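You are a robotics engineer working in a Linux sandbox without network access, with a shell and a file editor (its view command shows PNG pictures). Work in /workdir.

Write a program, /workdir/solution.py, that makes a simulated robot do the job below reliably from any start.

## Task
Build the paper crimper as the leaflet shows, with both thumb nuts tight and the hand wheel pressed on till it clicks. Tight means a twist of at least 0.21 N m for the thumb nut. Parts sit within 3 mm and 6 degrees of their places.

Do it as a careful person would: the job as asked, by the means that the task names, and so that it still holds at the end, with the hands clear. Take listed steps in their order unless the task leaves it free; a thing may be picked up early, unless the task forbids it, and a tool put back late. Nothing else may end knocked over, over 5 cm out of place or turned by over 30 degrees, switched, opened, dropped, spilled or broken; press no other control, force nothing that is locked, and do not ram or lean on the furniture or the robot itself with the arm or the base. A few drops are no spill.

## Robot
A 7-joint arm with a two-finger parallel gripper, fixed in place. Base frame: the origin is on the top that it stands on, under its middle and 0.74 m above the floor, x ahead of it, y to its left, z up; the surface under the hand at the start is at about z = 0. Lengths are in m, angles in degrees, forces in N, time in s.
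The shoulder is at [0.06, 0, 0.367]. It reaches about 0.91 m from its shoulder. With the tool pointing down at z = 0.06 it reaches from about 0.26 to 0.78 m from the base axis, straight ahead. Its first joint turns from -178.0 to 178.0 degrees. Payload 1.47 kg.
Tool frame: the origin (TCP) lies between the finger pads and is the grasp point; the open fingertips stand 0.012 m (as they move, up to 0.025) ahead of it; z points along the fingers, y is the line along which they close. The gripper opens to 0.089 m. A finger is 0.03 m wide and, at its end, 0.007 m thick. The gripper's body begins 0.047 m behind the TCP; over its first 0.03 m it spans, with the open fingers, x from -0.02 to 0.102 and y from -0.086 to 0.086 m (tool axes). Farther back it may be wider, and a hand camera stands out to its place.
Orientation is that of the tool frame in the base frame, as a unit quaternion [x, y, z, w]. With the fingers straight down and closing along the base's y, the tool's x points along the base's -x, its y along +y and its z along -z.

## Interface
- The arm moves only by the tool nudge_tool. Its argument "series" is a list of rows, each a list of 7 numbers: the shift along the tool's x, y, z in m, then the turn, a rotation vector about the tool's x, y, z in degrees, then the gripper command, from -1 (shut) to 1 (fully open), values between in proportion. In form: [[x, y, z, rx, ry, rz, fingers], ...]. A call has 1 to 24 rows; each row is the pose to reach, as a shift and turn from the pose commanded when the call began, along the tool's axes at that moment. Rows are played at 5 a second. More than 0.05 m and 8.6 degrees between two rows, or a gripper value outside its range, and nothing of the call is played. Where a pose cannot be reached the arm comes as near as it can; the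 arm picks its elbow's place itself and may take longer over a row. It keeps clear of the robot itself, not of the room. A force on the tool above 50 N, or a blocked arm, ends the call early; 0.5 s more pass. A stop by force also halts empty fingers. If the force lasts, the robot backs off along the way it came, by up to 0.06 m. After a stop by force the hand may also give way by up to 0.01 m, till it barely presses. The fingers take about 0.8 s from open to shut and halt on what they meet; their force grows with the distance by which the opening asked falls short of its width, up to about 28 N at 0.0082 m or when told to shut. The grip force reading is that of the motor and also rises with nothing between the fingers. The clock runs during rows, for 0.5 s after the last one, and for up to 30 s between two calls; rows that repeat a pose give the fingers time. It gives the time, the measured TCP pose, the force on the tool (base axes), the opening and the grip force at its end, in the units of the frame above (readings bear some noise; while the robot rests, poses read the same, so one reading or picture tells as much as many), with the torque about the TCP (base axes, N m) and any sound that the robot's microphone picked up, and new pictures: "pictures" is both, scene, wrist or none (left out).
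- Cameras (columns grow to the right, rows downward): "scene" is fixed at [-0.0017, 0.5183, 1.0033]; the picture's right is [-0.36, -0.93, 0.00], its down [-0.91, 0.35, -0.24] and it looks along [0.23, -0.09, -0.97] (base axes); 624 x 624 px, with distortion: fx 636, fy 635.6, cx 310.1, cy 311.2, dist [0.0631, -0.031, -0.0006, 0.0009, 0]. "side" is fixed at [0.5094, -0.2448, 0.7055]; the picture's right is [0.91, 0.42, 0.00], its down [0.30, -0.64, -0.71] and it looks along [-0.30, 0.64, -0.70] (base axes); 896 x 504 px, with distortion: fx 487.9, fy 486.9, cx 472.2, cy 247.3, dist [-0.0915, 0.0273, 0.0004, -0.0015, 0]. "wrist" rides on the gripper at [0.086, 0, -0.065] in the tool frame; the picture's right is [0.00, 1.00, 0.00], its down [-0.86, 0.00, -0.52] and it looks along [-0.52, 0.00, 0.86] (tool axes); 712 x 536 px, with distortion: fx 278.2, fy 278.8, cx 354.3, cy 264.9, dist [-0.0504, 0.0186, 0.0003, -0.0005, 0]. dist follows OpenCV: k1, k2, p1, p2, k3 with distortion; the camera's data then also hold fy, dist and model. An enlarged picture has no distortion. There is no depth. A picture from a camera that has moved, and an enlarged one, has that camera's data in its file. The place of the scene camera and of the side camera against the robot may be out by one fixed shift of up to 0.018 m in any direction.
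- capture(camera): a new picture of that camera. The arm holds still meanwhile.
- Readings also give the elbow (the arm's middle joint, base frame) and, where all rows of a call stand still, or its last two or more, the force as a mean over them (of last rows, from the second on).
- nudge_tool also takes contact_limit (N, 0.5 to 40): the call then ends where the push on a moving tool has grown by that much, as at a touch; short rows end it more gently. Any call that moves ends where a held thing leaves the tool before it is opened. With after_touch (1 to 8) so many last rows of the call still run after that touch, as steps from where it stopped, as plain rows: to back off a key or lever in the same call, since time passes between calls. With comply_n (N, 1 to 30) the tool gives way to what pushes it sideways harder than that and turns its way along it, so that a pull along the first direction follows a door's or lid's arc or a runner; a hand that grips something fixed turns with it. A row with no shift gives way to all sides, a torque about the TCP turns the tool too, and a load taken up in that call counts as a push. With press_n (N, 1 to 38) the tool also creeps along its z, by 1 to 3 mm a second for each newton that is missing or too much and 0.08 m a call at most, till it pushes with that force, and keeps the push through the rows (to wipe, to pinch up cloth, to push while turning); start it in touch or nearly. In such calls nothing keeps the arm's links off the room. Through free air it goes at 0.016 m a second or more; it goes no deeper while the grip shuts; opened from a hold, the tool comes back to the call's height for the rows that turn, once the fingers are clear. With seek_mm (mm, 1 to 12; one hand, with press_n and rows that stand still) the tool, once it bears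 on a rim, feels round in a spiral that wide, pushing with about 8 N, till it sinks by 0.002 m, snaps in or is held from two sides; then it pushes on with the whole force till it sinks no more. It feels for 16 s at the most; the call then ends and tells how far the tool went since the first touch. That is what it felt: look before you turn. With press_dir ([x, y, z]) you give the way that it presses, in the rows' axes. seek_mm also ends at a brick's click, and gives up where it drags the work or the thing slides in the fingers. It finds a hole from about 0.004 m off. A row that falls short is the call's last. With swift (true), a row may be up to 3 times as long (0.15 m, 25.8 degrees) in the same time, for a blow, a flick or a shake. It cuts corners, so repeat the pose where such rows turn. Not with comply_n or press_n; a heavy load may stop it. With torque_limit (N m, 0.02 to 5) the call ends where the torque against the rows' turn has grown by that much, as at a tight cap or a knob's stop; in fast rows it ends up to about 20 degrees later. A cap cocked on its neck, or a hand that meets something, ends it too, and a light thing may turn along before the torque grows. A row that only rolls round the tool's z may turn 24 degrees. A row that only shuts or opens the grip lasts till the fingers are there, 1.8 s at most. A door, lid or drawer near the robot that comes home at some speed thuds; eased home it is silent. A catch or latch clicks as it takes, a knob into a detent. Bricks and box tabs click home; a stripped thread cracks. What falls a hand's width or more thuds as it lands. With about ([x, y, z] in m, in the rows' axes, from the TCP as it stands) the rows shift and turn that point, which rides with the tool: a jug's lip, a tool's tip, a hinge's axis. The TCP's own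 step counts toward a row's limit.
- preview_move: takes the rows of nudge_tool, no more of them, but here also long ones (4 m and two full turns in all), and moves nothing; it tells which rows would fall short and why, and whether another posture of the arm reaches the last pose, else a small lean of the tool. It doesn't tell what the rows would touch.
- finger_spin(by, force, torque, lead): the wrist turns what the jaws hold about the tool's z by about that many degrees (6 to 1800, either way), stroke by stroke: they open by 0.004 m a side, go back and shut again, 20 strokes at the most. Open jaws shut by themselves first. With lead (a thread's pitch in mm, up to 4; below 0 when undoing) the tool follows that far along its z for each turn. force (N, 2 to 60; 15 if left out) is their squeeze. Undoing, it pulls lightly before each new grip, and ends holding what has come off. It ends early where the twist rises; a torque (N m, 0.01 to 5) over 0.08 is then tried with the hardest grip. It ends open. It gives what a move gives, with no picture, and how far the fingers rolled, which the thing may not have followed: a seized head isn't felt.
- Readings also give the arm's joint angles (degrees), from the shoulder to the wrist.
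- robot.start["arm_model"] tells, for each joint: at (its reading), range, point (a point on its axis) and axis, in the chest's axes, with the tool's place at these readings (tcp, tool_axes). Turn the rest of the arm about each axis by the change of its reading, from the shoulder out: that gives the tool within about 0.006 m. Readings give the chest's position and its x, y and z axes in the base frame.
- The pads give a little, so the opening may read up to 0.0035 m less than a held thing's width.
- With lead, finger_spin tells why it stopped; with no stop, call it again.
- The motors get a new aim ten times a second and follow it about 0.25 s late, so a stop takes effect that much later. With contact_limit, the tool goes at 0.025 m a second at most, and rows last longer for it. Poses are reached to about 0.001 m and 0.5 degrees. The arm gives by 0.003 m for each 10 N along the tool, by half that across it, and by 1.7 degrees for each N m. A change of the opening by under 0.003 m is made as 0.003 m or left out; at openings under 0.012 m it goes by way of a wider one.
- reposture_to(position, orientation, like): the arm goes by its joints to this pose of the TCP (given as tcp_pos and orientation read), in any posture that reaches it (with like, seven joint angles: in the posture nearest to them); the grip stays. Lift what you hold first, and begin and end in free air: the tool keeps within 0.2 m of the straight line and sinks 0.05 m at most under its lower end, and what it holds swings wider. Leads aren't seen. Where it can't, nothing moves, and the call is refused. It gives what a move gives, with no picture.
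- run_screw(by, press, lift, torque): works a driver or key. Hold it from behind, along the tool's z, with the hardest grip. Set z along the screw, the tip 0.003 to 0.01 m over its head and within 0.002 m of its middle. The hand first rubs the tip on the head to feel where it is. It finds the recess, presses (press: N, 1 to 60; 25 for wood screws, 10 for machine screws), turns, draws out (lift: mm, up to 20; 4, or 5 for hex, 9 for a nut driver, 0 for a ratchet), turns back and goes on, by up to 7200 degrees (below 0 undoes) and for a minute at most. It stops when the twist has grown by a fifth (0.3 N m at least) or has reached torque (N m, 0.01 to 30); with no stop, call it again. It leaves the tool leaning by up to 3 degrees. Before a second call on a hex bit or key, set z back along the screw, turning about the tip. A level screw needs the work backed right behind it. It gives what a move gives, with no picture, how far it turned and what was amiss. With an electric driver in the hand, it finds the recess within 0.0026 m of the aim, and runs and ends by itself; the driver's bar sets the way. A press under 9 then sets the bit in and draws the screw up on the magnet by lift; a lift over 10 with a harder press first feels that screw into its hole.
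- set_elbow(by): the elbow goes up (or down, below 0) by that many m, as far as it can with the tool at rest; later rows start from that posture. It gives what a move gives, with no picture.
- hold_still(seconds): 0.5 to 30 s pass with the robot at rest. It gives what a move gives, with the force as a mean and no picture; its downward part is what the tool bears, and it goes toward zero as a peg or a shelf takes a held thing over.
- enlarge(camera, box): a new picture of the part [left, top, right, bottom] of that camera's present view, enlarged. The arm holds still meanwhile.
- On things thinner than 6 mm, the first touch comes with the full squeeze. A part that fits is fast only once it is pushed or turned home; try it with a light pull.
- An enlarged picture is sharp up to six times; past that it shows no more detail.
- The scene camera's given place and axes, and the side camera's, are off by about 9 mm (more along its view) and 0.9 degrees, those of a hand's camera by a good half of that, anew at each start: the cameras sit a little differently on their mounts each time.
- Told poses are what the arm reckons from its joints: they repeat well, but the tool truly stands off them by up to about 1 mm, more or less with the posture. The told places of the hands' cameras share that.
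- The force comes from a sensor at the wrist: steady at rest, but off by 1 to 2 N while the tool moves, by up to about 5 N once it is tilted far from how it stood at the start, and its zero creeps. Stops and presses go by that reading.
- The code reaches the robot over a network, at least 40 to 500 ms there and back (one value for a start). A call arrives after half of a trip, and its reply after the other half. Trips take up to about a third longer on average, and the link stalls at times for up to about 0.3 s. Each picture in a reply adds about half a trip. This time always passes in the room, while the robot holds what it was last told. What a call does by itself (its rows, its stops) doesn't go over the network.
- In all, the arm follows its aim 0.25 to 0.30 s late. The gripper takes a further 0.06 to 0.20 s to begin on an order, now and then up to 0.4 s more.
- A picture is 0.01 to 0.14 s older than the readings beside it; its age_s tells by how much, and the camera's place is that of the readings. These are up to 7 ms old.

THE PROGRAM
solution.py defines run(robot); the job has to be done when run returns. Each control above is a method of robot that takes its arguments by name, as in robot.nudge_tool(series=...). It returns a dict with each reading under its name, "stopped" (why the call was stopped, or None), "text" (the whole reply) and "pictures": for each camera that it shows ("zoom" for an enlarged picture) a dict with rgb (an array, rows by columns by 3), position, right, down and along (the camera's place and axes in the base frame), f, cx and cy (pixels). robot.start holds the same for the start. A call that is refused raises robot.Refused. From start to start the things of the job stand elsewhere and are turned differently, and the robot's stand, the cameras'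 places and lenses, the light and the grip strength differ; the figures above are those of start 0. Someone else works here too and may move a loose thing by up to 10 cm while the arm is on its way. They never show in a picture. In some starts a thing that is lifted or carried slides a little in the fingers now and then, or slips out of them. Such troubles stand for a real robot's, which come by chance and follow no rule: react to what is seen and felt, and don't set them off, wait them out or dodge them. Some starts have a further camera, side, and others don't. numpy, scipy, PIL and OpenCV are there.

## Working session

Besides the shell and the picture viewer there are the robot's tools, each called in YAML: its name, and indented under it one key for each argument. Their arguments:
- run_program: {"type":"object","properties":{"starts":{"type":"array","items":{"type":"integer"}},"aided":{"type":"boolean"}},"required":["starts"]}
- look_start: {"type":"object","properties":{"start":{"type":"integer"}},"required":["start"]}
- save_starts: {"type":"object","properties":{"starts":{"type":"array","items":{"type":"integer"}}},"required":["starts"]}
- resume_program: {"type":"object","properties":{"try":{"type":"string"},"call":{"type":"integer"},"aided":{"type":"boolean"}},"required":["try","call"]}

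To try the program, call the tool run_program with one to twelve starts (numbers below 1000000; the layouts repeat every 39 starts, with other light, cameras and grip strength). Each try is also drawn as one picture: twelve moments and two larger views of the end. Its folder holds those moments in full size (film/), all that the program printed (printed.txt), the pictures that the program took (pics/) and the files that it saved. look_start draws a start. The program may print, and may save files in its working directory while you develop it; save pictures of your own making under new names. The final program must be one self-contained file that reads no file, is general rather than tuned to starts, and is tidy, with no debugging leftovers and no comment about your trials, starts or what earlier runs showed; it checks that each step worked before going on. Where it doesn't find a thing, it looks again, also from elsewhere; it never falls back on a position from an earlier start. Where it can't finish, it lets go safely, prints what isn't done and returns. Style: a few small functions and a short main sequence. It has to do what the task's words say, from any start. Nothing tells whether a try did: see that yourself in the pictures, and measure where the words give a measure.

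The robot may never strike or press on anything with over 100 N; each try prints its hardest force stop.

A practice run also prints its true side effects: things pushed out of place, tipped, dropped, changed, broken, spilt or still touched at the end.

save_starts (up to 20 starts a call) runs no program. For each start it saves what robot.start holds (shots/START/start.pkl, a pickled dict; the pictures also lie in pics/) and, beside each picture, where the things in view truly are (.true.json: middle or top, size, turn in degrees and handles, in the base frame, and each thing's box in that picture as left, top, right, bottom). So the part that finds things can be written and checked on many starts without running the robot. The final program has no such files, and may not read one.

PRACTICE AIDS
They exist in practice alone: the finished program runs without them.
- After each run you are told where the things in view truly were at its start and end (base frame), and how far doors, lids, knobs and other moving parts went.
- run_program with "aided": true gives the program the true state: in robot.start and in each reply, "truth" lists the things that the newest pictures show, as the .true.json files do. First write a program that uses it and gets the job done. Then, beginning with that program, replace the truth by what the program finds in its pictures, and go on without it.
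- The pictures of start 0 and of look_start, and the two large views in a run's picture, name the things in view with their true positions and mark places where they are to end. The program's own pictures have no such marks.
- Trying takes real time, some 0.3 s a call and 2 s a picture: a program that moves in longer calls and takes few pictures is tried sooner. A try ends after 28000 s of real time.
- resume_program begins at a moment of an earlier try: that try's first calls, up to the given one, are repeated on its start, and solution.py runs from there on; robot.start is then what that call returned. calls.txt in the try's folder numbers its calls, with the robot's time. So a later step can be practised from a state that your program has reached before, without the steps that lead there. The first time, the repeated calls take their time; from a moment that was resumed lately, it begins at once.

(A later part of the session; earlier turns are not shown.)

run_program:
  starts: [42,58,59,51,52,62,63,64,65,66]

```text
start 42: the program ran to its end; ended at 1185 s after 494 calls; force stops 0; side effects: none; picture: runs/023_start42/film.png
truly, at the start (base frame, m): crimper frame middle [0.241, 0.29, 0.065], turned -87.0 degrees; brass saddle middle [0.2, 0.58, 0.012], turned -90.0 degrees; brass saddle middle [0.27, 0.46, 0.012], turned -90.0 degrees; white spacer middle [0.27, 0.64, 0.022], turned -90.0 degrees; white spacer middle [0.27, 0.52, 0.022], turned -90.0 degrees; black keeper middle [0.2, 0.46, 0.013], turned -90.0 degrees; black keeper middle [0.2, 0.64, 0.013], turned -90.0 degrees; drive roller middle [0.196, 0.026, 0.022], turned 179.0 degrees; top roller middle [0.269, 0.036, 0.022], turned 179.0 degrees; feed table middle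 [0.374, 0.485, 0.022], turned 123.0 degrees; feed table middle [0.453, 0.607, 0.016], turned -55.0 degrees; crimper bridge middle [0.355, 0.057, 0.018], turned -91.0 degrees; thumb nut middle [0.27, 0.58, 0.012], turned -180.0 degrees; thumb nut middle [0.2, 0.52, 0.012], turned -180.0 degrees; hand wheel middle [0.352, -0.073, 0.029], turned 179.0 degrees; bearing tray middle [0.28, 0.55, 0.006], turned -90.0 degrees
truly, at the end (base frame, m): crimper frame middle [0.241, 0.29, 0.065], turned -86.0 degrees; brass saddle middle [0.236, 0.37, 0.044], turned 94.0 degrees; brass saddle middle [0.245, 0.21, 0.044], turned -86.0 degrees; white spacer middle [0.246, 0.21, 0.07], turned -86.0 degrees; white spacer middle [0.236, 0.37, 0.07], turned 94.0 degrees; black keeper middle [0.236, 0.37, 0.098], turned 94.0 degrees; black keeper middle [0.246, 0.21, 0.098], turned -86.0 degrees; drive roller middle [0.241, 0.278, 0.052], turned -177.0 degrees; top roller middle [0.241, 0.29, 0.088], turned -176.0 degrees; feed table middle [0.285, 0.293, 0.074], turned 94.0 degrees; feed table middle [0.196, 0.288, 0.074], turned -86.0 degrees; crimper bridge middle [0.242, 0.291, 0.122], turned -86.0 degrees; thumb nut middle [0.225, 0.209, 0.123], turned 91.0 degrees; thumb nut middle [0.256, 0.371, 0.123], turned -88.0 degrees; hand wheel middle [0.247, 0.181, 0.052], turned -177.0 degrees; bearing tray middle [0.28, 0.55, 0.006], turned -90.0 degrees

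start 58: the program ran to its end; ended at 1129 s after 476 calls; force stops 0; side effects: none; picture: runs/023_start58/film.png
truly, at the start (base frame, m): crimper frame middle [0.239, 0.352, 0.065], turned -88.0 degrees; brass saddle middle [0.2, 0.63, 0.012], turned -90.0 degrees; brass saddle middle [0.27, 0.51, 0.012], turned -90.0 degrees; white spacer middle [0.27, 0.69, 0.022], turned -90.0 degrees; white spacer middle [0.27, 0.57, 0.022], turned -90.0 degrees; black keeper middle [0.2, 0.51, 0.013], turned -90.0 degrees; black keeper middle [0.2, 0.69, 0.013], turned -90.0 degrees; drive roller middle [0.197, 0.102, 0.022], turned 177.0 degrees; top roller middle [0.271, 0.109, 0.022], turned 177.0 degrees; feed table middle [0.339, 0.607, 0.022], turned -101.0 degrees; feed table middle [0.373, 0.425, 0.017], turned 84.0 degrees; crimper bridge middle [0.358, 0.125, 0.018], turned -93.0 degrees; thumb nut middle [0.27, 0.63, 0.012], turned -180.0 degrees; thumb nut middle [0.2, 0.57, 0.012], turned -180.0 degrees; hand wheel middle [0.348, -0.005, 0.029], turned 177.0 degrees; crimper leaflet middle [0.557, 0.369, 0.133], turned -87.0 degrees
truly, at the end (base frame, m): crimper frame middle [0.239, 0.352, 0.065], turned -88.0 degrees; brass saddle middle [0.236, 0.432, 0.044], turned 92.0 degrees; brass saddle middle [0.242, 0.272, 0.044], turned -88.0 degrees; white spacer middle [0.242, 0.271, 0.07], turned -88.0 degrees; white spacer middle [0.237, 0.432, 0.07], turned 92.0 degrees; black keeper middle [0.236, 0.431, 0.098], turned 92.0 degrees; black keeper middle [0.242, 0.271, 0.098], turned -88.0 degrees; drive roller middle [0.239, 0.342, 0.052], turned -178.0 degrees; top roller middle [0.239, 0.351, 0.088], turned -178.0 degrees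; feed table middle [0.194, 0.35, 0.074], turned 91.0 degrees; feed table middle [0.284, 0.354, 0.074], turned 92.0 degrees; crimper bridge middle [0.24, 0.352, 0.122], turned -88.0 degrees; thumb nut middle [0.222, 0.271, 0.123], turned 87.0 degrees; thumb nut middle [0.257, 0.432, 0.123], turned -114.0 degrees; hand wheel middle [0.242, 0.244, 0.052], turned -178.0 degrees; roller tray middle [0.281, 0.1, 0.01], turned -94.0 degrees

start 59: the program ran to its end; ended at 1154 s after 468 calls; force stops 0; side effects: none; picture: runs/023_start59/film.png
truly, at the start (base frame, m): crimper frame middle [0.265, 0.247, 0.065], turned -87.0 degrees; brass saddle middle [0.2, 0.53, 0.012], turned -90.0 degrees; brass saddle middle [0.27, 0.41, 0.012], turned -90.0 degrees; white spacer middle [0.27, 0.59, 0.022], turned -90.0 degrees; white spacer middle [0.27, 0.47, 0.022], turned -90.0 degrees; black keeper middle [0.2, 0.41, 0.013], turned -90.0 degrees; black keeper middle [0.2, 0.59, 0.013], turned -90.0 degrees; drive roller middle [0.193, -0.013, 0.022], turned 176.0 degrees; top roller middle [0.267, -0.007, 0.022], turned 176.0 degrees; feed table middle [0.443, 0.525, 0.017], turned -161.0 degrees; feed table middle [0.35, 0.435, 0.022], turned -90.0 degrees; crimper bridge middle [0.354, 0.01, 0.018], turned -94.0 degrees; thumb nut middle [0.27, 0.53, 0.012], turned -180.0 degrees; thumb nut middle [0.2, 0.47, 0.012], turned -180.0 degrees; hand wheel middle [0.344, -0.121, 0.029], turned 176.0 degrees
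truly, at the end (base frame, m): crimper frame middle [0.264, 0.247, 0.065], turned -87.0 degrees; brass saddle middle [0.261, 0.327, 0.044], turned 93.0 degrees; brass saddle middle [0.269, 0.167, 0.044], turned -87.0 degrees; white spacer middle [0.261, 0.327, 0.07], turned 93.0 degrees; white spacer middle [0.269, 0.167, 0.07], turned -87.0 degrees; black keeper middle [0.261, 0.327, 0.098], turned 93.0 degrees; black keeper middle [0.268, 0.167, 0.098], turned -87.0 degrees; drive roller middle [0.266, 0.236, 0.052], turned -177.0 degrees; top roller middle [0.265, 0.248, 0.088], turned -177.0 degrees; feed table middle [0.22, 0.244, 0.074], turned 93.0 degrees; feed table middle [0.309, 0.25, 0.074], turned -87.0 degrees; crimper bridge middle [0.265, 0.248, 0.122], turned -87.0 degrees; thumb nut middle [0.248, 0.166, 0.123], turned 89.0 degrees; thumb nut middle [0.28, 0.328, 0.123], turned -88.0 degrees; hand wheel middle [0.27, 0.138, 0.052], turned -177.0 degrees; bearing tray middle [0.28, 0.5, 0.006], turned -90.0 degrees

start 51: the program ran to its end; ended at 1248 s after 492 calls; force stops 0; side effects: none; picture: runs/023_start51/film.png
truly, at the start (base frame, m): crimper frame middle [0.242, 0.334, 0.065], turned -90.0 degrees; brass saddle middle [0.2, 0.63, 0.012], turned -90.0 degrees; brass saddle middle [0.27, 0.51, 0.012], turned -90.0 degrees; white spacer middle [0.27, 0.69, 0.022], turned -90.0 degrees; white spacer middle [0.27, 0.57, 0.022], turned -90.0 degrees; black keeper middle [0.2, 0.51, 0.013], turned -90.0 degrees; black keeper middle [0.2, 0.69, 0.013], turned -90.0 degrees; drive roller middle [0.201, 0.084, 0.022], turned 180.0 degrees; top roller middle [0.274, 0.095, 0.022], turned 180.0 degrees; feed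 table middle [0.383, 0.688, 0.022], turned 125.0 degrees; feed table middle [0.35, 0.535, 0.022], turned -90.0 degrees; crimper bridge middle [0.36, 0.117, 0.018], turned -90.0 degrees; thumb nut middle [0.27, 0.63, 0.012], turned 180.0 degrees; thumb nut middle [0.2, 0.57, 0.012], turned 180.0 degrees; hand wheel middle [0.358, -0.014, 0.029], turned 180.0 degrees; crimper leaflet middle [0.55, 0.367, 0.133], turned -88.0 degrees
truly, at the end (base frame, m): crimper frame middle [0.241, 0.334, 0.065], turned -90.0 degrees; brass saddle middle [0.242, 0.414, 0.044], turned 90.0 degrees; brass saddle middle [0.241, 0.253, 0.044], turned -90.0 degrees; white spacer middle [0.242, 0.414, 0.07], turned 90.0 degrees; white spacer middle [0.242, 0.254, 0.07], turned -90.0 degrees; black keeper middle [0.242, 0.414, 0.098], turned 90.0 degrees; black keeper middle [0.242, 0.254, 0.098], turned -90.0 degrees; drive roller middle [0.242, 0.322, 0.052], turned 180.0 degrees; top roller middle [0.242, 0.334, 0.088], turned 180.0 degrees; feed table middle [0.197, 0.334, 0.074], turned -90.0 degrees; feed table middle [0.286, 0.334, 0.074], turned -91.0 degrees; crimper bridge middle [0.242, 0.335, 0.122], turned -90.0 degrees; thumb nut middle [0.262, 0.414, 0.123], turned -90.0 degrees; thumb nut middle [0.221, 0.254, 0.123], turned 70.0 degrees; hand wheel middle [0.241, 0.224, 0.052], turned 180.0 degrees

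start 52: the program ran to its end; ended at 1179 s after 501 calls; force stops 0; side effects: none; picture: runs/023_start52/film.png
truly, at the start (base frame, m): crimper frame middle [0.245, 0.345, 0.065], turned -90.0 degrees; brass saddle middle [0.193, 0.627, 0.012], turned -88.0 degrees; brass saddle middle [0.267, 0.509, 0.012], turned -88.0 degrees; white spacer middle [0.261, 0.689, 0.022], turned -88.0 degrees; white spacer middle [0.265, 0.569, 0.022], turned -88.0 degrees; black keeper middle [0.197, 0.507, 0.013], turned -88.0 degrees; black keeper middle [0.191, 0.686, 0.013], turned -88.0 degrees; drive roller middle [0.201, 0.084, 0.022], turned 180.0 degrees; top roller middle [0.274, 0.095, 0.022], turned 180.0 degrees; feed table middle [0.437, 0.631, 0.01], turned -86.0 degrees; feed table middle [0.368, 0.509, 0.022], turned 130.0 degrees; crimper bridge middle [0.36, 0.117, 0.018], turned -90.0 degrees; thumb nut middle [0.263, 0.629, 0.012], turned -178.0 degrees; thumb nut middle [0.195, 0.567, 0.012], turned -178.0 degrees; hand wheel middle [0.358, -0.014, 0.029], turned 180.0 degrees; bearing tray middle [0.274, 0.599, 0.006], turned -88.0 degrees
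truly, at the end (base frame, m): crimper frame middle [0.245, 0.345, 0.065], turned -90.0 degrees; brass saddle middle [0.245, 0.425, 0.044], turned 90.0 degrees; brass saddle middle [0.245, 0.265, 0.044], turned -90.0 degrees; white spacer middle [0.245, 0.265, 0.07], turned -90.0 degrees; white spacer middle [0.245, 0.425, 0.07], turned 90.0 degrees; black keeper middle [0.245, 0.425, 0.098], turned 90.0 degrees; black keeper middle [0.245, 0.265, 0.098], turned -90.0 degrees; drive roller middle [0.245, 0.334, 0.052], turned 180.0 degrees; top roller middle [0.245, 0.344, 0.088], turned 180.0 degrees; feed table middle [0.29, 0.345, 0.074], turned -90.0 degrees; feed table middle [0.2, 0.345, 0.074], turned -90.0 degrees; crimper bridge middle [0.246, 0.344, 0.122], turned -90.0 degrees; thumb nut middle [0.265, 0.425, 0.123], turned -93.0 degrees; thumb nut middle [0.225, 0.265, 0.123], turned 86.0 degrees; hand wheel middle [0.245, 0.237, 0.052], turned 180.0 degrees

start 62: the program ran to its end; ended at 1123 s after 469 calls; force stops 0; side effects: none; picture: runs/023_start62/film.png
truly, at the start (base frame, m): crimper frame middle [0.24, 0.35, 0.065], turned -92.0 degrees; brass saddle middle [0.2, 0.63, 0.012], turned -90.0 degrees; brass saddle middle [0.27, 0.51, 0.012], turned -90.0 degrees; white spacer middle [0.27, 0.69, 0.022], turned -90.0 degrees; white spacer middle [0.27, 0.57, 0.022], turned -90.0 degrees; black keeper middle [0.2, 0.51, 0.013], turned -90.0 degrees; black keeper middle [0.2, 0.69, 0.013], turned -90.0 degrees; drive roller middle [0.205, 0.093, 0.022], turned 179.0 degrees; top roller middle [0.279, 0.103, 0.022], turned 179.0 degrees; feed table middle [0.431, 0.661, 0.017], turned -112.0 degrees; feed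 table middle [0.397, 0.515, 0.022], turned 90.0 degrees; crimper bridge middle [0.365, 0.123, 0.018], turned -91.0 degrees; thumb nut middle [0.27, 0.63, 0.012], turned 180.0 degrees; thumb nut middle [0.2, 0.57, 0.012], turned 180.0 degrees; hand wheel middle [0.361, -0.008, 0.029], turned 179.0 degrees; bearing tray middle [0.28, 0.6, 0.006], turned -90.0 degrees
truly, at the end (base frame, m): crimper frame middle [0.241, 0.35, 0.065], turned -92.0 degrees; brass saddle middle [0.243, 0.43, 0.044], turned 88.0 degrees; brass saddle middle [0.238, 0.27, 0.044], turned -92.0 degrees; white spacer middle [0.243, 0.43, 0.07], turned 88.0 degrees; white spacer middle [0.238, 0.27, 0.07], turned -91.0 degrees; black keeper middle [0.243, 0.43, 0.098], turned 88.0 degrees; black keeper middle [0.238, 0.269, 0.098], turned -92.0 degrees; drive roller middle [0.24, 0.339, 0.052], turned 178.0 degrees; top roller middle [0.241, 0.351, 0.088], turned 179.0 degrees; feed table middle [0.196, 0.351, 0.074], turned 88.0 degrees; feed table middle [0.285, 0.349, 0.074], turned 88.0 degrees; crimper bridge middle [0.24, 0.349, 0.122], turned -92.0 degrees; thumb nut middle [0.218, 0.27, 0.123], turned 86.0 degrees; thumb nut middle [0.263, 0.429, 0.123], turned -116.0 degrees; hand wheel middle [0.238, 0.241, 0.052], turned 178.0 degrees

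start 63: the program ran to its end; ended at 1240 s after 472 calls; force stops 0; side effects: none; picture: runs/023_start63/film.png
truly, at the start (base frame, m): crimper frame middle [0.247, 0.351, 0.065], turned -90.0 degrees; brass saddle middle [0.2, 0.63, 0.012], turned -90.0 degrees; brass saddle middle [0.27, 0.51, 0.012], turned -90.0 degrees; white spacer middle [0.27, 0.69, 0.022], turned -90.0 degrees; white spacer middle [0.27, 0.57, 0.022], turned -90.0 degrees; black keeper middle [0.2, 0.51, 0.013], turned -90.0 degrees; black keeper middle [0.2, 0.69, 0.013], turned -90.0 degrees; drive roller middle [0.199, 0.091, 0.022], turned -177.0 degrees; top roller middle [0.271, 0.106, 0.022], turned -177.0 degrees; feed table middle [0.382, 0.646, 0.022], turned -160.0 degrees; feed table middle [0.35, 0.535, 0.022], turned -90.0 degrees; crimper bridge middle [0.356, 0.133, 0.018], turned -87.0 degrees; thumb nut middle [0.27, 0.63, 0.012], turned 180.0 degrees; thumb nut middle [0.2, 0.57, 0.012], turned 180.0 degrees; hand wheel middle [0.361, 0.002, 0.029], turned -177.0 degrees
truly, at the end (base frame, m): crimper frame middle [0.247, 0.351, 0.065], turned -90.0 degrees; brass saddle middle [0.247, 0.432, 0.044], turned 90.0 degrees; brass saddle middle [0.247, 0.271, 0.044], turned -90.0 degrees; white spacer middle [0.247, 0.432, 0.07], turned 90.0 degrees; white spacer middle [0.247, 0.272, 0.07], turned -90.0 degrees; black keeper middle [0.247, 0.432, 0.098], turned 90.0 degrees; black keeper middle [0.247, 0.272, 0.098], turned -90.0 degrees; drive roller middle [0.246, 0.341, 0.052], turned 180.0 degrees; top roller middle [0.247, 0.352, 0.088], turned 180.0 degrees; feed table middle [0.202, 0.351, 0.074], turned 90.0 degrees; feed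 table middle [0.292, 0.352, 0.074], turned -90.0 degrees; crimper bridge middle [0.247, 0.351, 0.122], turned -90.0 degrees; thumb nut middle [0.227, 0.271, 0.123], turned 90.0 degrees; thumb nut middle [0.267, 0.431, 0.123], turned -110.0 degrees; hand wheel middle [0.246, 0.243, 0.052], turned 180.0 degrees

start 64: the program ran to its end; ended at 1202 s after 493 calls; force stops 0; side effects: none; picture: runs/023_start64/film.png
truly, at the start (base frame, m): crimper frame middle [0.258, 0.297, 0.065], turned -86.0 degrees; brass saddle middle [0.2, 0.58, 0.012], turned -90.0 degrees; brass saddle middle [0.27, 0.46, 0.012], turned -90.0 degrees; white spacer middle [0.27, 0.64, 0.022], turned -90.0 degrees; white spacer middle [0.27, 0.52, 0.022], turned -90.0 degrees; black keeper middle [0.2, 0.46, 0.013], turned -90.0 degrees; black keeper middle [0.2, 0.64, 0.013], turned -90.0 degrees; drive roller middle [0.192, 0.025, 0.022], turned -179.0 degrees; top roller middle [0.265, 0.037, 0.022], turned -179.0 degrees; feed table middle [0.365, 0.572, 0.022], turned -171.0 degrees; feed table middle [0.39, 0.377, 0.017], turned -77.0 degrees; crimper bridge middle [0.35, 0.061, 0.018], turned -89.0 degrees; thumb nut middle [0.27, 0.58, 0.012], turned -180.0 degrees; thumb nut middle [0.2, 0.52, 0.012], turned -180.0 degrees; hand wheel middle [0.351, -0.07, 0.029], turned -179.0 degrees; crimper leaflet middle [0.551, 0.297, 0.133], turned -89.0 degrees
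truly, at the end (base frame, m): crimper frame middle [0.257, 0.297, 0.065], turned -86.0 degrees; brass saddle middle [0.252, 0.377, 0.044], turned 94.0 degrees; brass saddle middle [0.263, 0.216, 0.044], turned -86.0 degrees; white spacer middle [0.263, 0.216, 0.07], turned -86.0 degrees; white spacer middle [0.252, 0.377, 0.07], turned 94.0 degrees; black keeper middle [0.252, 0.376, 0.098], turned 94.0 degrees; black keeper middle [0.263, 0.217, 0.098], turned -86.0 degrees; drive roller middle [0.259, 0.284, 0.052], turned -176.0 degrees; top roller middle [0.258, 0.296, 0.088], turned -176.0 degrees; feed table middle [0.213, 0.293, 0.074], turned 95.0 degrees; feed table middle [0.303, 0.3, 0.074], turned -86.0 degrees; crimper bridge middle [0.257, 0.296, 0.122], turned -86.0 degrees; thumb nut middle [0.272, 0.378, 0.123], turned -90.0 degrees; thumb nut middle [0.243, 0.215, 0.123], turned 90.0 degrees; hand wheel middle [0.266, 0.187, 0.052], turned -176.0 degrees; bearing tray middle [0.28, 0.55, 0.006], turned -90.0 degrees

start 65: the program ran to its end; ended at 1168 s after 465 calls; force stops 0; side effects: none; picture: runs/023_start65/film.png
truly, at the start (base frame, m): crimper frame middle [0.245, 0.345, 0.065], turned -90.0 degrees; brass saddle middle [0.2, 0.63, 0.012], turned -90.0 degrees; brass saddle middle [0.27, 0.51, 0.012], turned -90.0 degrees; white spacer middle [0.27, 0.69, 0.022], turned -90.0 degrees; white spacer middle [0.27, 0.57, 0.022], turned -90.0 degrees; black keeper middle [0.2, 0.51, 0.013], turned -90.0 degrees; black keeper middle [0.2, 0.69, 0.013], turned -90.0 degrees; drive roller middle [0.201, 0.084, 0.022], turned 180.0 degrees; top roller middle [0.274, 0.095, 0.022], turned 180.0 degrees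; feed table middle [0.35, 0.665, 0.022], turned -90.0 degrees; feed table middle [0.38, 0.432, 0.018], turned -65.0 degrees; crimper bridge middle [0.36, 0.117, 0.018], turned -90.0 degrees; thumb nut middle [0.27, 0.63, 0.012], turned 180.0 degrees; thumb nut middle [0.2, 0.57, 0.012], turned 180.0 degrees; hand wheel middle [0.358, -0.014, 0.029], turned 180.0 degrees; bearing tray middle [0.28, 0.6, 0.006], turned -90.0 degrees
truly, at the end (base frame, m): crimper frame middle [0.245, 0.345, 0.065], turned -90.0 degrees; brass saddle middle [0.245, 0.425, 0.044], turned 90.0 degrees; brass saddle middle [0.245, 0.265, 0.044], turned -90.0 degrees; white spacer middle [0.245, 0.425, 0.07], turned 90.0 degrees; white spacer middle [0.245, 0.265, 0.07], turned -90.0 degrees; black keeper middle [0.245, 0.425, 0.098], turned 90.0 degrees; black keeper middle [0.245, 0.265, 0.098], turned -90.0 degrees; drive roller middle [0.245, 0.335, 0.052], turned 180.0 degrees; top roller middle [0.245, 0.345, 0.088], turned -180.0 degrees; feed table middle [0.2, 0.345, 0.074], turned 90.0 degrees; feed table middle [0.29, 0.346, 0.074], turned -90.0 degrees; crimper bridge middle [0.245, 0.345, 0.122], turned -90.0 degrees; thumb nut middle [0.265, 0.425, 0.123], turned -94.0 degrees; thumb nut middle [0.225, 0.265, 0.123], turned 63.0 degrees; hand wheel middle [0.245, 0.237, 0.052], turned 180.0 degrees

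start 66: the program ran to its end; ended at 1196 s after 494 calls; force stops 0; side effects: none; picture: runs/023_start66/film.png
truly, at the start (base frame, m): crimper frame middle [0.232, 0.335, 0.065], turned -91.0 degrees; brass saddle middle [0.213, 0.632, 0.012], turned -93.0 degrees; brass saddle middle [0.276, 0.509, 0.012], turned -93.0 degrees; white spacer middle [0.286, 0.688, 0.022], turned -93.0 degrees; white spacer middle [0.279, 0.569, 0.022], turned -93.0 degrees; black keeper middle [0.206, 0.513, 0.013], turned -93.0 degrees; black keeper middle [0.216, 0.692, 0.013], turned -93.0 degrees; drive roller middle [0.201, 0.084, 0.022], turned 180.0 degrees; top roller middle [0.274, 0.095, 0.022], turned 180.0 degrees; feed table middle [0.442, 0.659, 0.016], turned 87.0 degrees; feed table middle [0.357, 0.529, 0.022], turned -93.0 degrees; crimper bridge middle [0.36, 0.117, 0.018], turned -90.0 degrees; thumb nut middle [0.283, 0.629, 0.012], turned 177.0 degrees; thumb nut middle [0.21, 0.573, 0.012], turned 177.0 degrees; hand wheel middle [0.358, -0.014, 0.029], turned 180.0 degrees; crimper leaflet middle [0.547, 0.335, 0.133], turned -91.0 degrees
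truly, at the end (base frame, m): crimper frame middle [0.231, 0.335, 0.065], turned -91.0 degrees; brass saddle middle [0.233, 0.415, 0.044], turned 89.0 degrees; brass saddle middle [0.23, 0.254, 0.044], turned -91.0 degrees; white spacer middle [0.23, 0.254, 0.07], turned -91.0 degrees; white spacer middle [0.233, 0.415, 0.07], turned 89.0 degrees; black keeper middle [0.233, 0.415, 0.098], turned 88.0 degrees; black keeper middle [0.23, 0.254, 0.098], turned -91.0 degrees; drive roller middle [0.231, 0.325, 0.052], turned 179.0 degrees; top roller middle [0.232, 0.333, 0.088], turned 179.0 degrees; feed table middle [0.187, 0.336, 0.074], turned -92.0 degrees; feed table middle [0.276, 0.333, 0.074], turned -91.0 degrees; crimper bridge middle [0.232, 0.336, 0.122], turned -91.0 degrees; thumb nut middle [0.253, 0.414, 0.123], turned -93.0 degrees; thumb nut middle [0.209, 0.255, 0.123], turned 62.0 degrees; hand wheel middle [0.23, 0.227, 0.052], turned 179.0 degrees
```

```bash
cd /workdir; ls; ls runs | tail -25; wc -l src/*.py; cat build.sh; cat ev.sh; cat res.py
```

```text
best.sh
build.sh
dev.py
devlog.py
dl.py
drop.py
dv.py
ed.py
ev.sh
frame0.pkl
frame1.pkl
hd.py
ins.pkl
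ins.py
ins2.py
lib.py
m2.py
m3.py
m4.py
m5.py
m_frame.py
meas.py
mont.py
mounts.pkl
names.py
ortho.py
pics
res.py
runs
scen.py
shots
solution.py
src
start0
t_a.py
t_b.py
t_b2.py
t_col.py
t_det.py
t_det2.py
t_ex.py
t_fit.py
t_grip.py
t_k.py
t_n.py
t_share.py
t_share2.py
t_w.py
t_wb.py
tab.py
tab.txt
x1.py
x2.py
x3.py
x4.py
020_start84
020_start86
020_start89
021_start42
021_start43
021_start46
021_start51
021_start52
021_start55
021_start56
021_start57
021_start58
021_start59
021_start60
021_start62
023_start42
023_start51
023_start52
023_start58
023_start59
023_start62
023_start63
023_start64
023_start65
023_start66
  162 src/10_geom.py
  108 src/20_parts.py
  208 src/30_vision.py
  152 src/35_search.py
  167 src/40_arm.py
   37 src/45_plan.py
  166 src/50_bench.py
  323 src/55_job.py
 1323 total
cat src/*.py dev.py "$@" > solution.py; OMP_NUM_THREADS=1 python -c "import solution; print(len(solution.STEPS))"; python names.py solution.py | grep undefined; date
# events of a run, compact
grep -E '^(RESULT|MISHAP|==|DROP|TURN|Stopped|Traceback|not dropped|real)|NOTE|repost t=[2-9][0-9]' runs/$1/dev.txt | sed -E 's/== STEP ([0-9]+) .* after call ([0-9]+) t=([0-9]+).*/\n#\1 @\2 t\3/; s/RESULT [a-z]+ [a-z]+ \[([^]]*)\] \[[^]]*\] ([0-9.]+) ([0-9.]{1,4}).*/R[\1]\2,\3/; s/MISHAP it /M:/; s/ +/ /g' | tr '\n' '|' | sed 's/||/\n/g' | awk -v all="$2" 'all!="" || /M:|DROP|NOTE|Trace|Stopped/' | cut -c1-${3:-900}
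import re,glob,sys,collections
import numpy as np
out=collections.defaultdict(list)
for pat in sys.argv[1:]:
  for f in sorted(glob.glob(f'runs/{pat}*/dev.txt')):
    for t in open(f).read().split('== STEP ')[1:]:
        s=int(t.split()[0]); t=t.split('MISHAP')[-1]
        if ' end ' not in t: continue
        R=re.findall(r'RESULT \w+ \w+ \[([^]]*)\] \[([^]]*)\] ([\d.]+) ([\d.]+)',t[t.index(' end '):])
        if R:
            r=R[-1]; p=np.array(r[0].split(),float); a=np.array(r[1].split(),float)
            out[s].append((len(R),np.linalg.norm(p),np.linalg.norm(a[:2]) if s!=13 else np.linalg.norm(a[1:]),float(r[2]),float(r[3]),t.count(' end ')))
for s in sorted(out):
    a=np.array(out[s]); print(f'{s:2d} n={len(a)} looks>1:{int((a[:,0]>1).sum())} off max {a[:,1].max():.1f} tilt max {a[:,2].max():.1f} share min {a[:,3].min():.2f} bared max {a[:,4].max():.2f} tries',a[:,5].astype(int))
```

```bash
cd /workdir; cat src/10_geom.py src/20_parts.py
```

```text
import contextlib
import functools

import cv2
import numpy as np
from scipy.ndimage import gaussian_filter1d
from scipy.optimize import least_squares
from scipy.spatial.transform import Rotation

MM = 0.001
CELL = 1.5 * MM  # of the plan views in which parts are looked for
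X, Y, Z = np.eye(3)


# ---------------------------------------------------------------- poses

def pose(at=(0, 0, 0), turn=(0, 0, 0)):
    """4 x 4 pose from a place and a rotation vector in degrees."""
    T = np.eye(4)
    T[:3, :3] = Rotation.from_rotvec(np.asarray(turn, float), degrees=True).as_matrix()
    T[:3, 3] = at
    return T


def inv(T):
    return np.linalg.inv(T)


def apply(T, points):
    return np.asarray(points, float) @ T[:3, :3].T + T[:3, 3]


def turn_of(T):
    return Rotation.from_matrix(T[:3, :3]).as_rotvec(degrees=True)


def yaw_of(T):
    return np.degrees(np.arctan2(T[1, 0], T[0, 0]))


def tilt_of(T):
    return np.degrees(np.arccos(np.clip(T[2, 2], -1, 1)))


def unit(v):
    return v / np.maximum(np.linalg.norm(v, axis=-1, keepdims=True), 1e-12)


def dot(a, b):
    return np.sum(a * b, axis=-1)


def wrap(angle, period=360):
    return (angle + period / 2) % period - period / 2


# ---------------------------------------------------------------- solids

def rect(u0, u1, v0, v1):
    return np.array([[u0, v0], [u1, v0], [u1, v1], [u0, v1]], float)


def ring(radius, u=0, v=0, sides=24, start=0):
    a = np.radians(start + np.arange(sides) * 360 / sides)
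    return np.c_[u + radius * np.cos(a), v + radius * np.sin(a)]


class Prism:
    """An outline (mm, anticlockwise) with holes, drawn out along z or along x.
    A faint one hides what is behind it but shows no edges; step is the gap between the points on its edges."""

    def __init__(self, outline, low, high, along='z', holes=(), bevel=0.0, faint=False, step=None):
        self.loops = [np.asarray(outline, float) * MM] + [h[::-1] * MM for h in holes]
        self.low, self.high = sorted((low * MM, high * MM))
        self.axes = np.array([X, Y, Z] if along == 'z' else [Y, Z, X])
        self.bevel, self.faint, self.step = bevel * MM, faint, step
        self.a = np.concatenate(self.loops)
        self.b = np.concatenate([np.roll(loop, -1, 0) for loop in self.loops])

    def covers(self, uv):
        u, v = uv[..., :1], uv[..., 1:2]
        a, d = self.a, self.b - self.a
        spans = (a[:, 1] > v) != (self.b[:, 1] > v)
        crossing = a[:, 0] + (v - a[:, 1]) * d[:, 0] / np.where(d[:, 1] == 0, 1, d[:, 1])
        return np.sum(spans & (u < crossing), -1) % 2 == 1

    def holds(self, points):
        q = points @ self.axes.T
        return (q[:, 2] > self.low) & (q[:, 2] < self.high) & self.covers(q)

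    def blocks(self, eye, points):
        """Which of the sight lines from the eye to the points pass through the prism."""
        e, d = self.axes @ eye, (points - eye) @ self.axes.T
        dz = np.where(np.abs(d[:, 2]) < 1e-9, 1e-9, d[:, 2])
        t = np.sort(np.c_[self.low - e[2], self.high - e[2]] / dz[:, None], 1).clip(0, 1)
        side, w = self.b - self.a, self.a - e[:2]
        det = d[:, :1] * side[:, 1] - d[:, 1:2] * side[:, 0]
        det = np.where(np.abs(det) < 1e-15, 1e-15, det)
        along = (w[:, 0] * side[:, 1] - w[:, 1] * side[:, 0]) / det
        across = (w[:, 0] * d[:, 1:2] - w[:, 1] * d[:, :1]) / det
        wall = ((across >= 0) & (across <= 1) & (along > t[:, :1]) & (along < t[:, 1:])).any(1)
        return (t[:, 1] > t[:, 0]) & (wall | self.covers(e[:2] + t[:, :1] * d[:, :2]))

    def edges(self, step):
        """Rows of: point, direction, the two faces' normals, bevel, whether it is a mere facet."""
        rows = []

        def line(p, q, n1, n2, facet, bevel):
            count = max(1, round(np.linalg.norm(q - p) / step))
            for s in (np.arange(count) + 0.5) / count:
                rows.append(np.r_[(np.array([p + s * (q - p), unit(q - p), n1, n2]) @ self.axes).ravel(),
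                                  bevel, facet])

        for loop in self.loops:
            ahead = np.roll(loop, -1, 0)
            normals = unit(np.c_[(ahead - loop)[:, 1], (loop - ahead)[:, 0], np.zeros(len(loop))])
            for p, q, n, before in zip(loop, ahead, normals, np.roll(normals, 1, 0)):
                line(np.r_[p, self.low], np.r_[q, self.low], n, -Z, 0, self.bevel)
                line(np.r_[p, self.high], np.r_[q, self.high], n, Z, 0, self.bevel)
                facet, convex = n @ before > 0.85, np.cross(before, n)[2] > 0
                if convex or not facet:
                    line(np.r_[p, self.low], np.r_[p, self.high], before, n if convex else -n,
                         facet, self.bevel * (convex and not facet))
        return np.array(rows)


class Shape:
    """A union of prisms, with points along its edges."""

    def __init__(self, prisms, step=2.5):
        self.prisms = prisms
        rows = []
        for prism in (prism for prism in prisms if not prism.faint):
            e = prism.edges((prism.step or step) * MM)
            p, n1, n2 = e[:, :3], e[:, 6:9] * 0.05 * MM, e[:, 9:12] * 0.05 * MM
            others = [o for o in prisms if o is not prism and not o.faint]
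            one, two, both = (np.any([o.holds(p + d) for o in others] + [np.zeros(len(p), bool)], 0)
                              for d in (n1 - n2, n2 - n1, n1 + n2))
            e[both, 12] = 0
            rows.append(e[np.where(both, one != two, ~one & ~two)])
        e = np.concatenate(rows)
        self.points, self.dirs, self.n1, self.n2 = np.split(e[:, :12], 4, 1)
        self.bevel, self.facet = e[:, 12], e[:, 13] > 0

    def blocks(self, eye, points):
        hidden = np.zeros(len(points), bool)
        for prism in self.prisms:
            hidden[~hidden] = prism.blocks(eye, points[~hidden])
        return hidden

    def outline(self, eye):
        """The edge points that an eye sees, their directions, and which lie on the silhouette."""
        sight = unit(eye - self.points)
        front1, front2 = dot(self.n1, sight) > 0, dot(self.n2, sight) > 0
        rim = front1 != front2
        keep = np.flatnonzero(rim | (front1 & ~self.facet))
        keep = keep[~self.blocks(eye, self.points[keep] + 0.4 * MM * sight[keep])]
        middle = (self.n1 + self.n2)[keep]
        out = unit(np.cross(self.dirs[keep], sight[keep]))
        out = np.where(rim[keep, None], out * np.sign(dot(out, middle))[:, None], unit(middle))
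        inset = middle / (1 + dot(self.n1, self.n2)[keep, None])
        return self.points[keep] + self.bevel[keep, None] * (out - inset), self.dirs[keep], rim[keep]


# ---------------------------------------------------------------- the kit
# Sizes in mm. Every part has its x along the rollers and its z up, as it sits in the crimper.

def frame_shape():
    prisms = [Prism(rect(-92, 92, -75, 75), 2, 14, bevel=2)]
    upright = [[-28, 14], [28, 14], [28, 108], [12.45, 108], [12.45, 36], [-12.45, 36], [-12.45, 108], [-28, 108]]
    for end in (1, -1):
        prisms += [Prism(upright, 75 * end, 85 * end, 'x', bevel=1.1),
                   Prism(ring(4, 80 * end, -20.2 * end, sides=36), 108, 129, step=0.8)]
        for side in (1, -1):
            prisms += [Prism(ring(9, 26 * end, 45 * side), 14, 64), Prism(ring(4, 26 * end, 45 * side), 64, 68.5)]
    return Shape(prisms)


def block_shape(height, below, above):
    """A bearing block: a web between two flanges, with a notch below, above or both."""
    arc = ring(5.35, sides=16)[:9]

    def outline(half):
        return np.vstack([[-half, 0], *[arc[::-1]] * below, [half, 0],
                          [half, height], *[arc * [1, -1] + [0, height]] * above, [-half, height]])

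    return Shape([Prism(outline(12), -5.4, 5.4, 'x', bevel=0.5)]
                 + [Prism(outline(16), 5.4 * end, 9.45 * end, 'x', bevel=0.5) for end in (1, -1)], step=1)


def roller_shape(reach):
    steps = [(5, -92, -70), (8, -70, -50), (18, -50, 50), (8, 50, 70), (5, 70, reach)]
    return Shape([Prism(ring(radius), low, high, 'x') for radius, low, high in steps], step=1.5)


def table_shape():
    plate = Prism(rect(-50, 50, -24, 24), 0, 6, holes=[ring(4.4, 26), ring(4.4, -26)], bevel=1)
    return Shape([plate] + [Prism(rect(x, x + 8, -24, 24), 6, 19.8, bevel=1) for x in (-50, 42)], step=1.5)


def bridge_shape():
    plate = Prism(rect(-91, 91, -30, 30), 0, 8, holes=[ring(4.93, 80, -20.2), ring(4.93, -80, 20.2)])
    return Shape([plate, Prism(rect(-34.5, 34.5, -7, 7), 8, 28, bevel=2)], step=1.5)


def nut_shape():
    return Shape([Prism(ring(14, sides=12), 5, 15, holes=[ring(4.35)]),
                  Prism(ring(8), 0, 5, holes=[ring(4.35)])], step=1)


def wheel_shape():
    return Shape([Prism(ring(25, sides=16), -11.2, 11.2, 'x', holes=[ring(5.55)]),
                  Prism(ring(21), 10, 14.4, 'x', faint=True), Prism(ring(14.2), 14.5, 14.7, 'x')], step=1)


def hand_shape(opening):
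    """The fingers and the palm, in the tool's axes."""
    gap, tip = opening / 2 / MM, fingertip(opening) / MM
    prisms = [Prism(rect(-21, 21, -60, 60), -90, -46)]
    for inner, outer, low, high in ((gap, gap + 8, tip - 14, tip), (gap, gap + 12, tip - 38, tip - 14),
                                    (gap + 3, gap + 40, -46, tip - 38)):
        prisms += [Prism(rect(-16.5, 16.5, *sorted((inner * side, outer * side))), low, high) for side in (1, -1)]
    return Shape(prisms, step=12)


def fingertip(opening):
    """How far the fingertips stand ahead of the TCP."""
    return np.sqrt(54.7 ** 2 - (opening / 2 / MM - 9.4) ** 2) * MM - 30 * MM


def turns_about(axis, count):
    return [pose(turn=axis * 360 * i / count) for i in range(count)]


class Kind:
    """A sort of part. It looks the same after turns about z and rolls about x, so many to the circle.
    Its body is the box (mm) that bears its colour; what lies beyond its mark along x tells its two ends apart."""

    def __init__(self, name, shape, colour, turns, rolls=1, body=None, mark=None):
        self.name, self.shape, self.colour, self.mark = name, shape, colour, mark
        low, high = shape.points.min(0), shape.points.max(0)
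        self.size, self.middle = high - low, Z * (low + high) / 2
        self.body = self.size if body is None else np.array(body) * MM
        self.corners = np.array(np.meshgrid(*zip(low, high))).reshape(3, -1).T
        self.turns = [pose(self.middle) @ turn @ roll @ pose(-self.middle)
                      for turn in turns_about(Z, turns) for roll in turns_about(X, rolls)]

    def stood(self, turn, at=(0, 0, 0)):
        """The pose in which the part, so turned, rests on a tray or the mat."""
        T = turn @ pose(-self.middle)
        return pose([at[0], at[1], 3 * MM - apply(T, self.shape.points)[:, 2].min()]) @ T

    def box(self, T, scale):
        """The corners of a box round the part, whichever way round it lies."""
        return apply(T, self.middle + scale * np.vstack([self.corners - self.middle, self.middle - self.corners]))

    def uprightness(self, T):
        return max((T @ turn)[2, 2] for turn in self.turns)


FRAME = Kind('crimper frame', frame_shape(), 'teal', 2)
SADDLE = Kind('brass saddle', block_shape(16, False, True), 'brass', 2)
SPACER = Kind('white spacer', block_shape(36.4, True, True), 'white', 2, 2)
KEEPER = Kind('black keeper', block_shape(19, True, False), 'black', 2)
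DRIVE = Kind('drive roller', roller_shape(114), 'steel', 1, 18, body=(100, 36, 36), mark=96)
TOP = Kind('top roller', roller_shape(92), 'pink', 2, 18, body=(100, 36, 36))
TABLE = Kind('feed table', table_shape(), 'white', 2)
BRIDGE = Kind('crimper bridge', bridge_shape(), 'teal', 2)
NUT = Kind('thumb nut', nut_shape(), 'brass', 12)
WHEEL = Kind('hand wheel', wheel_shape(), 'black', 1, 16, mark=14.4)
```

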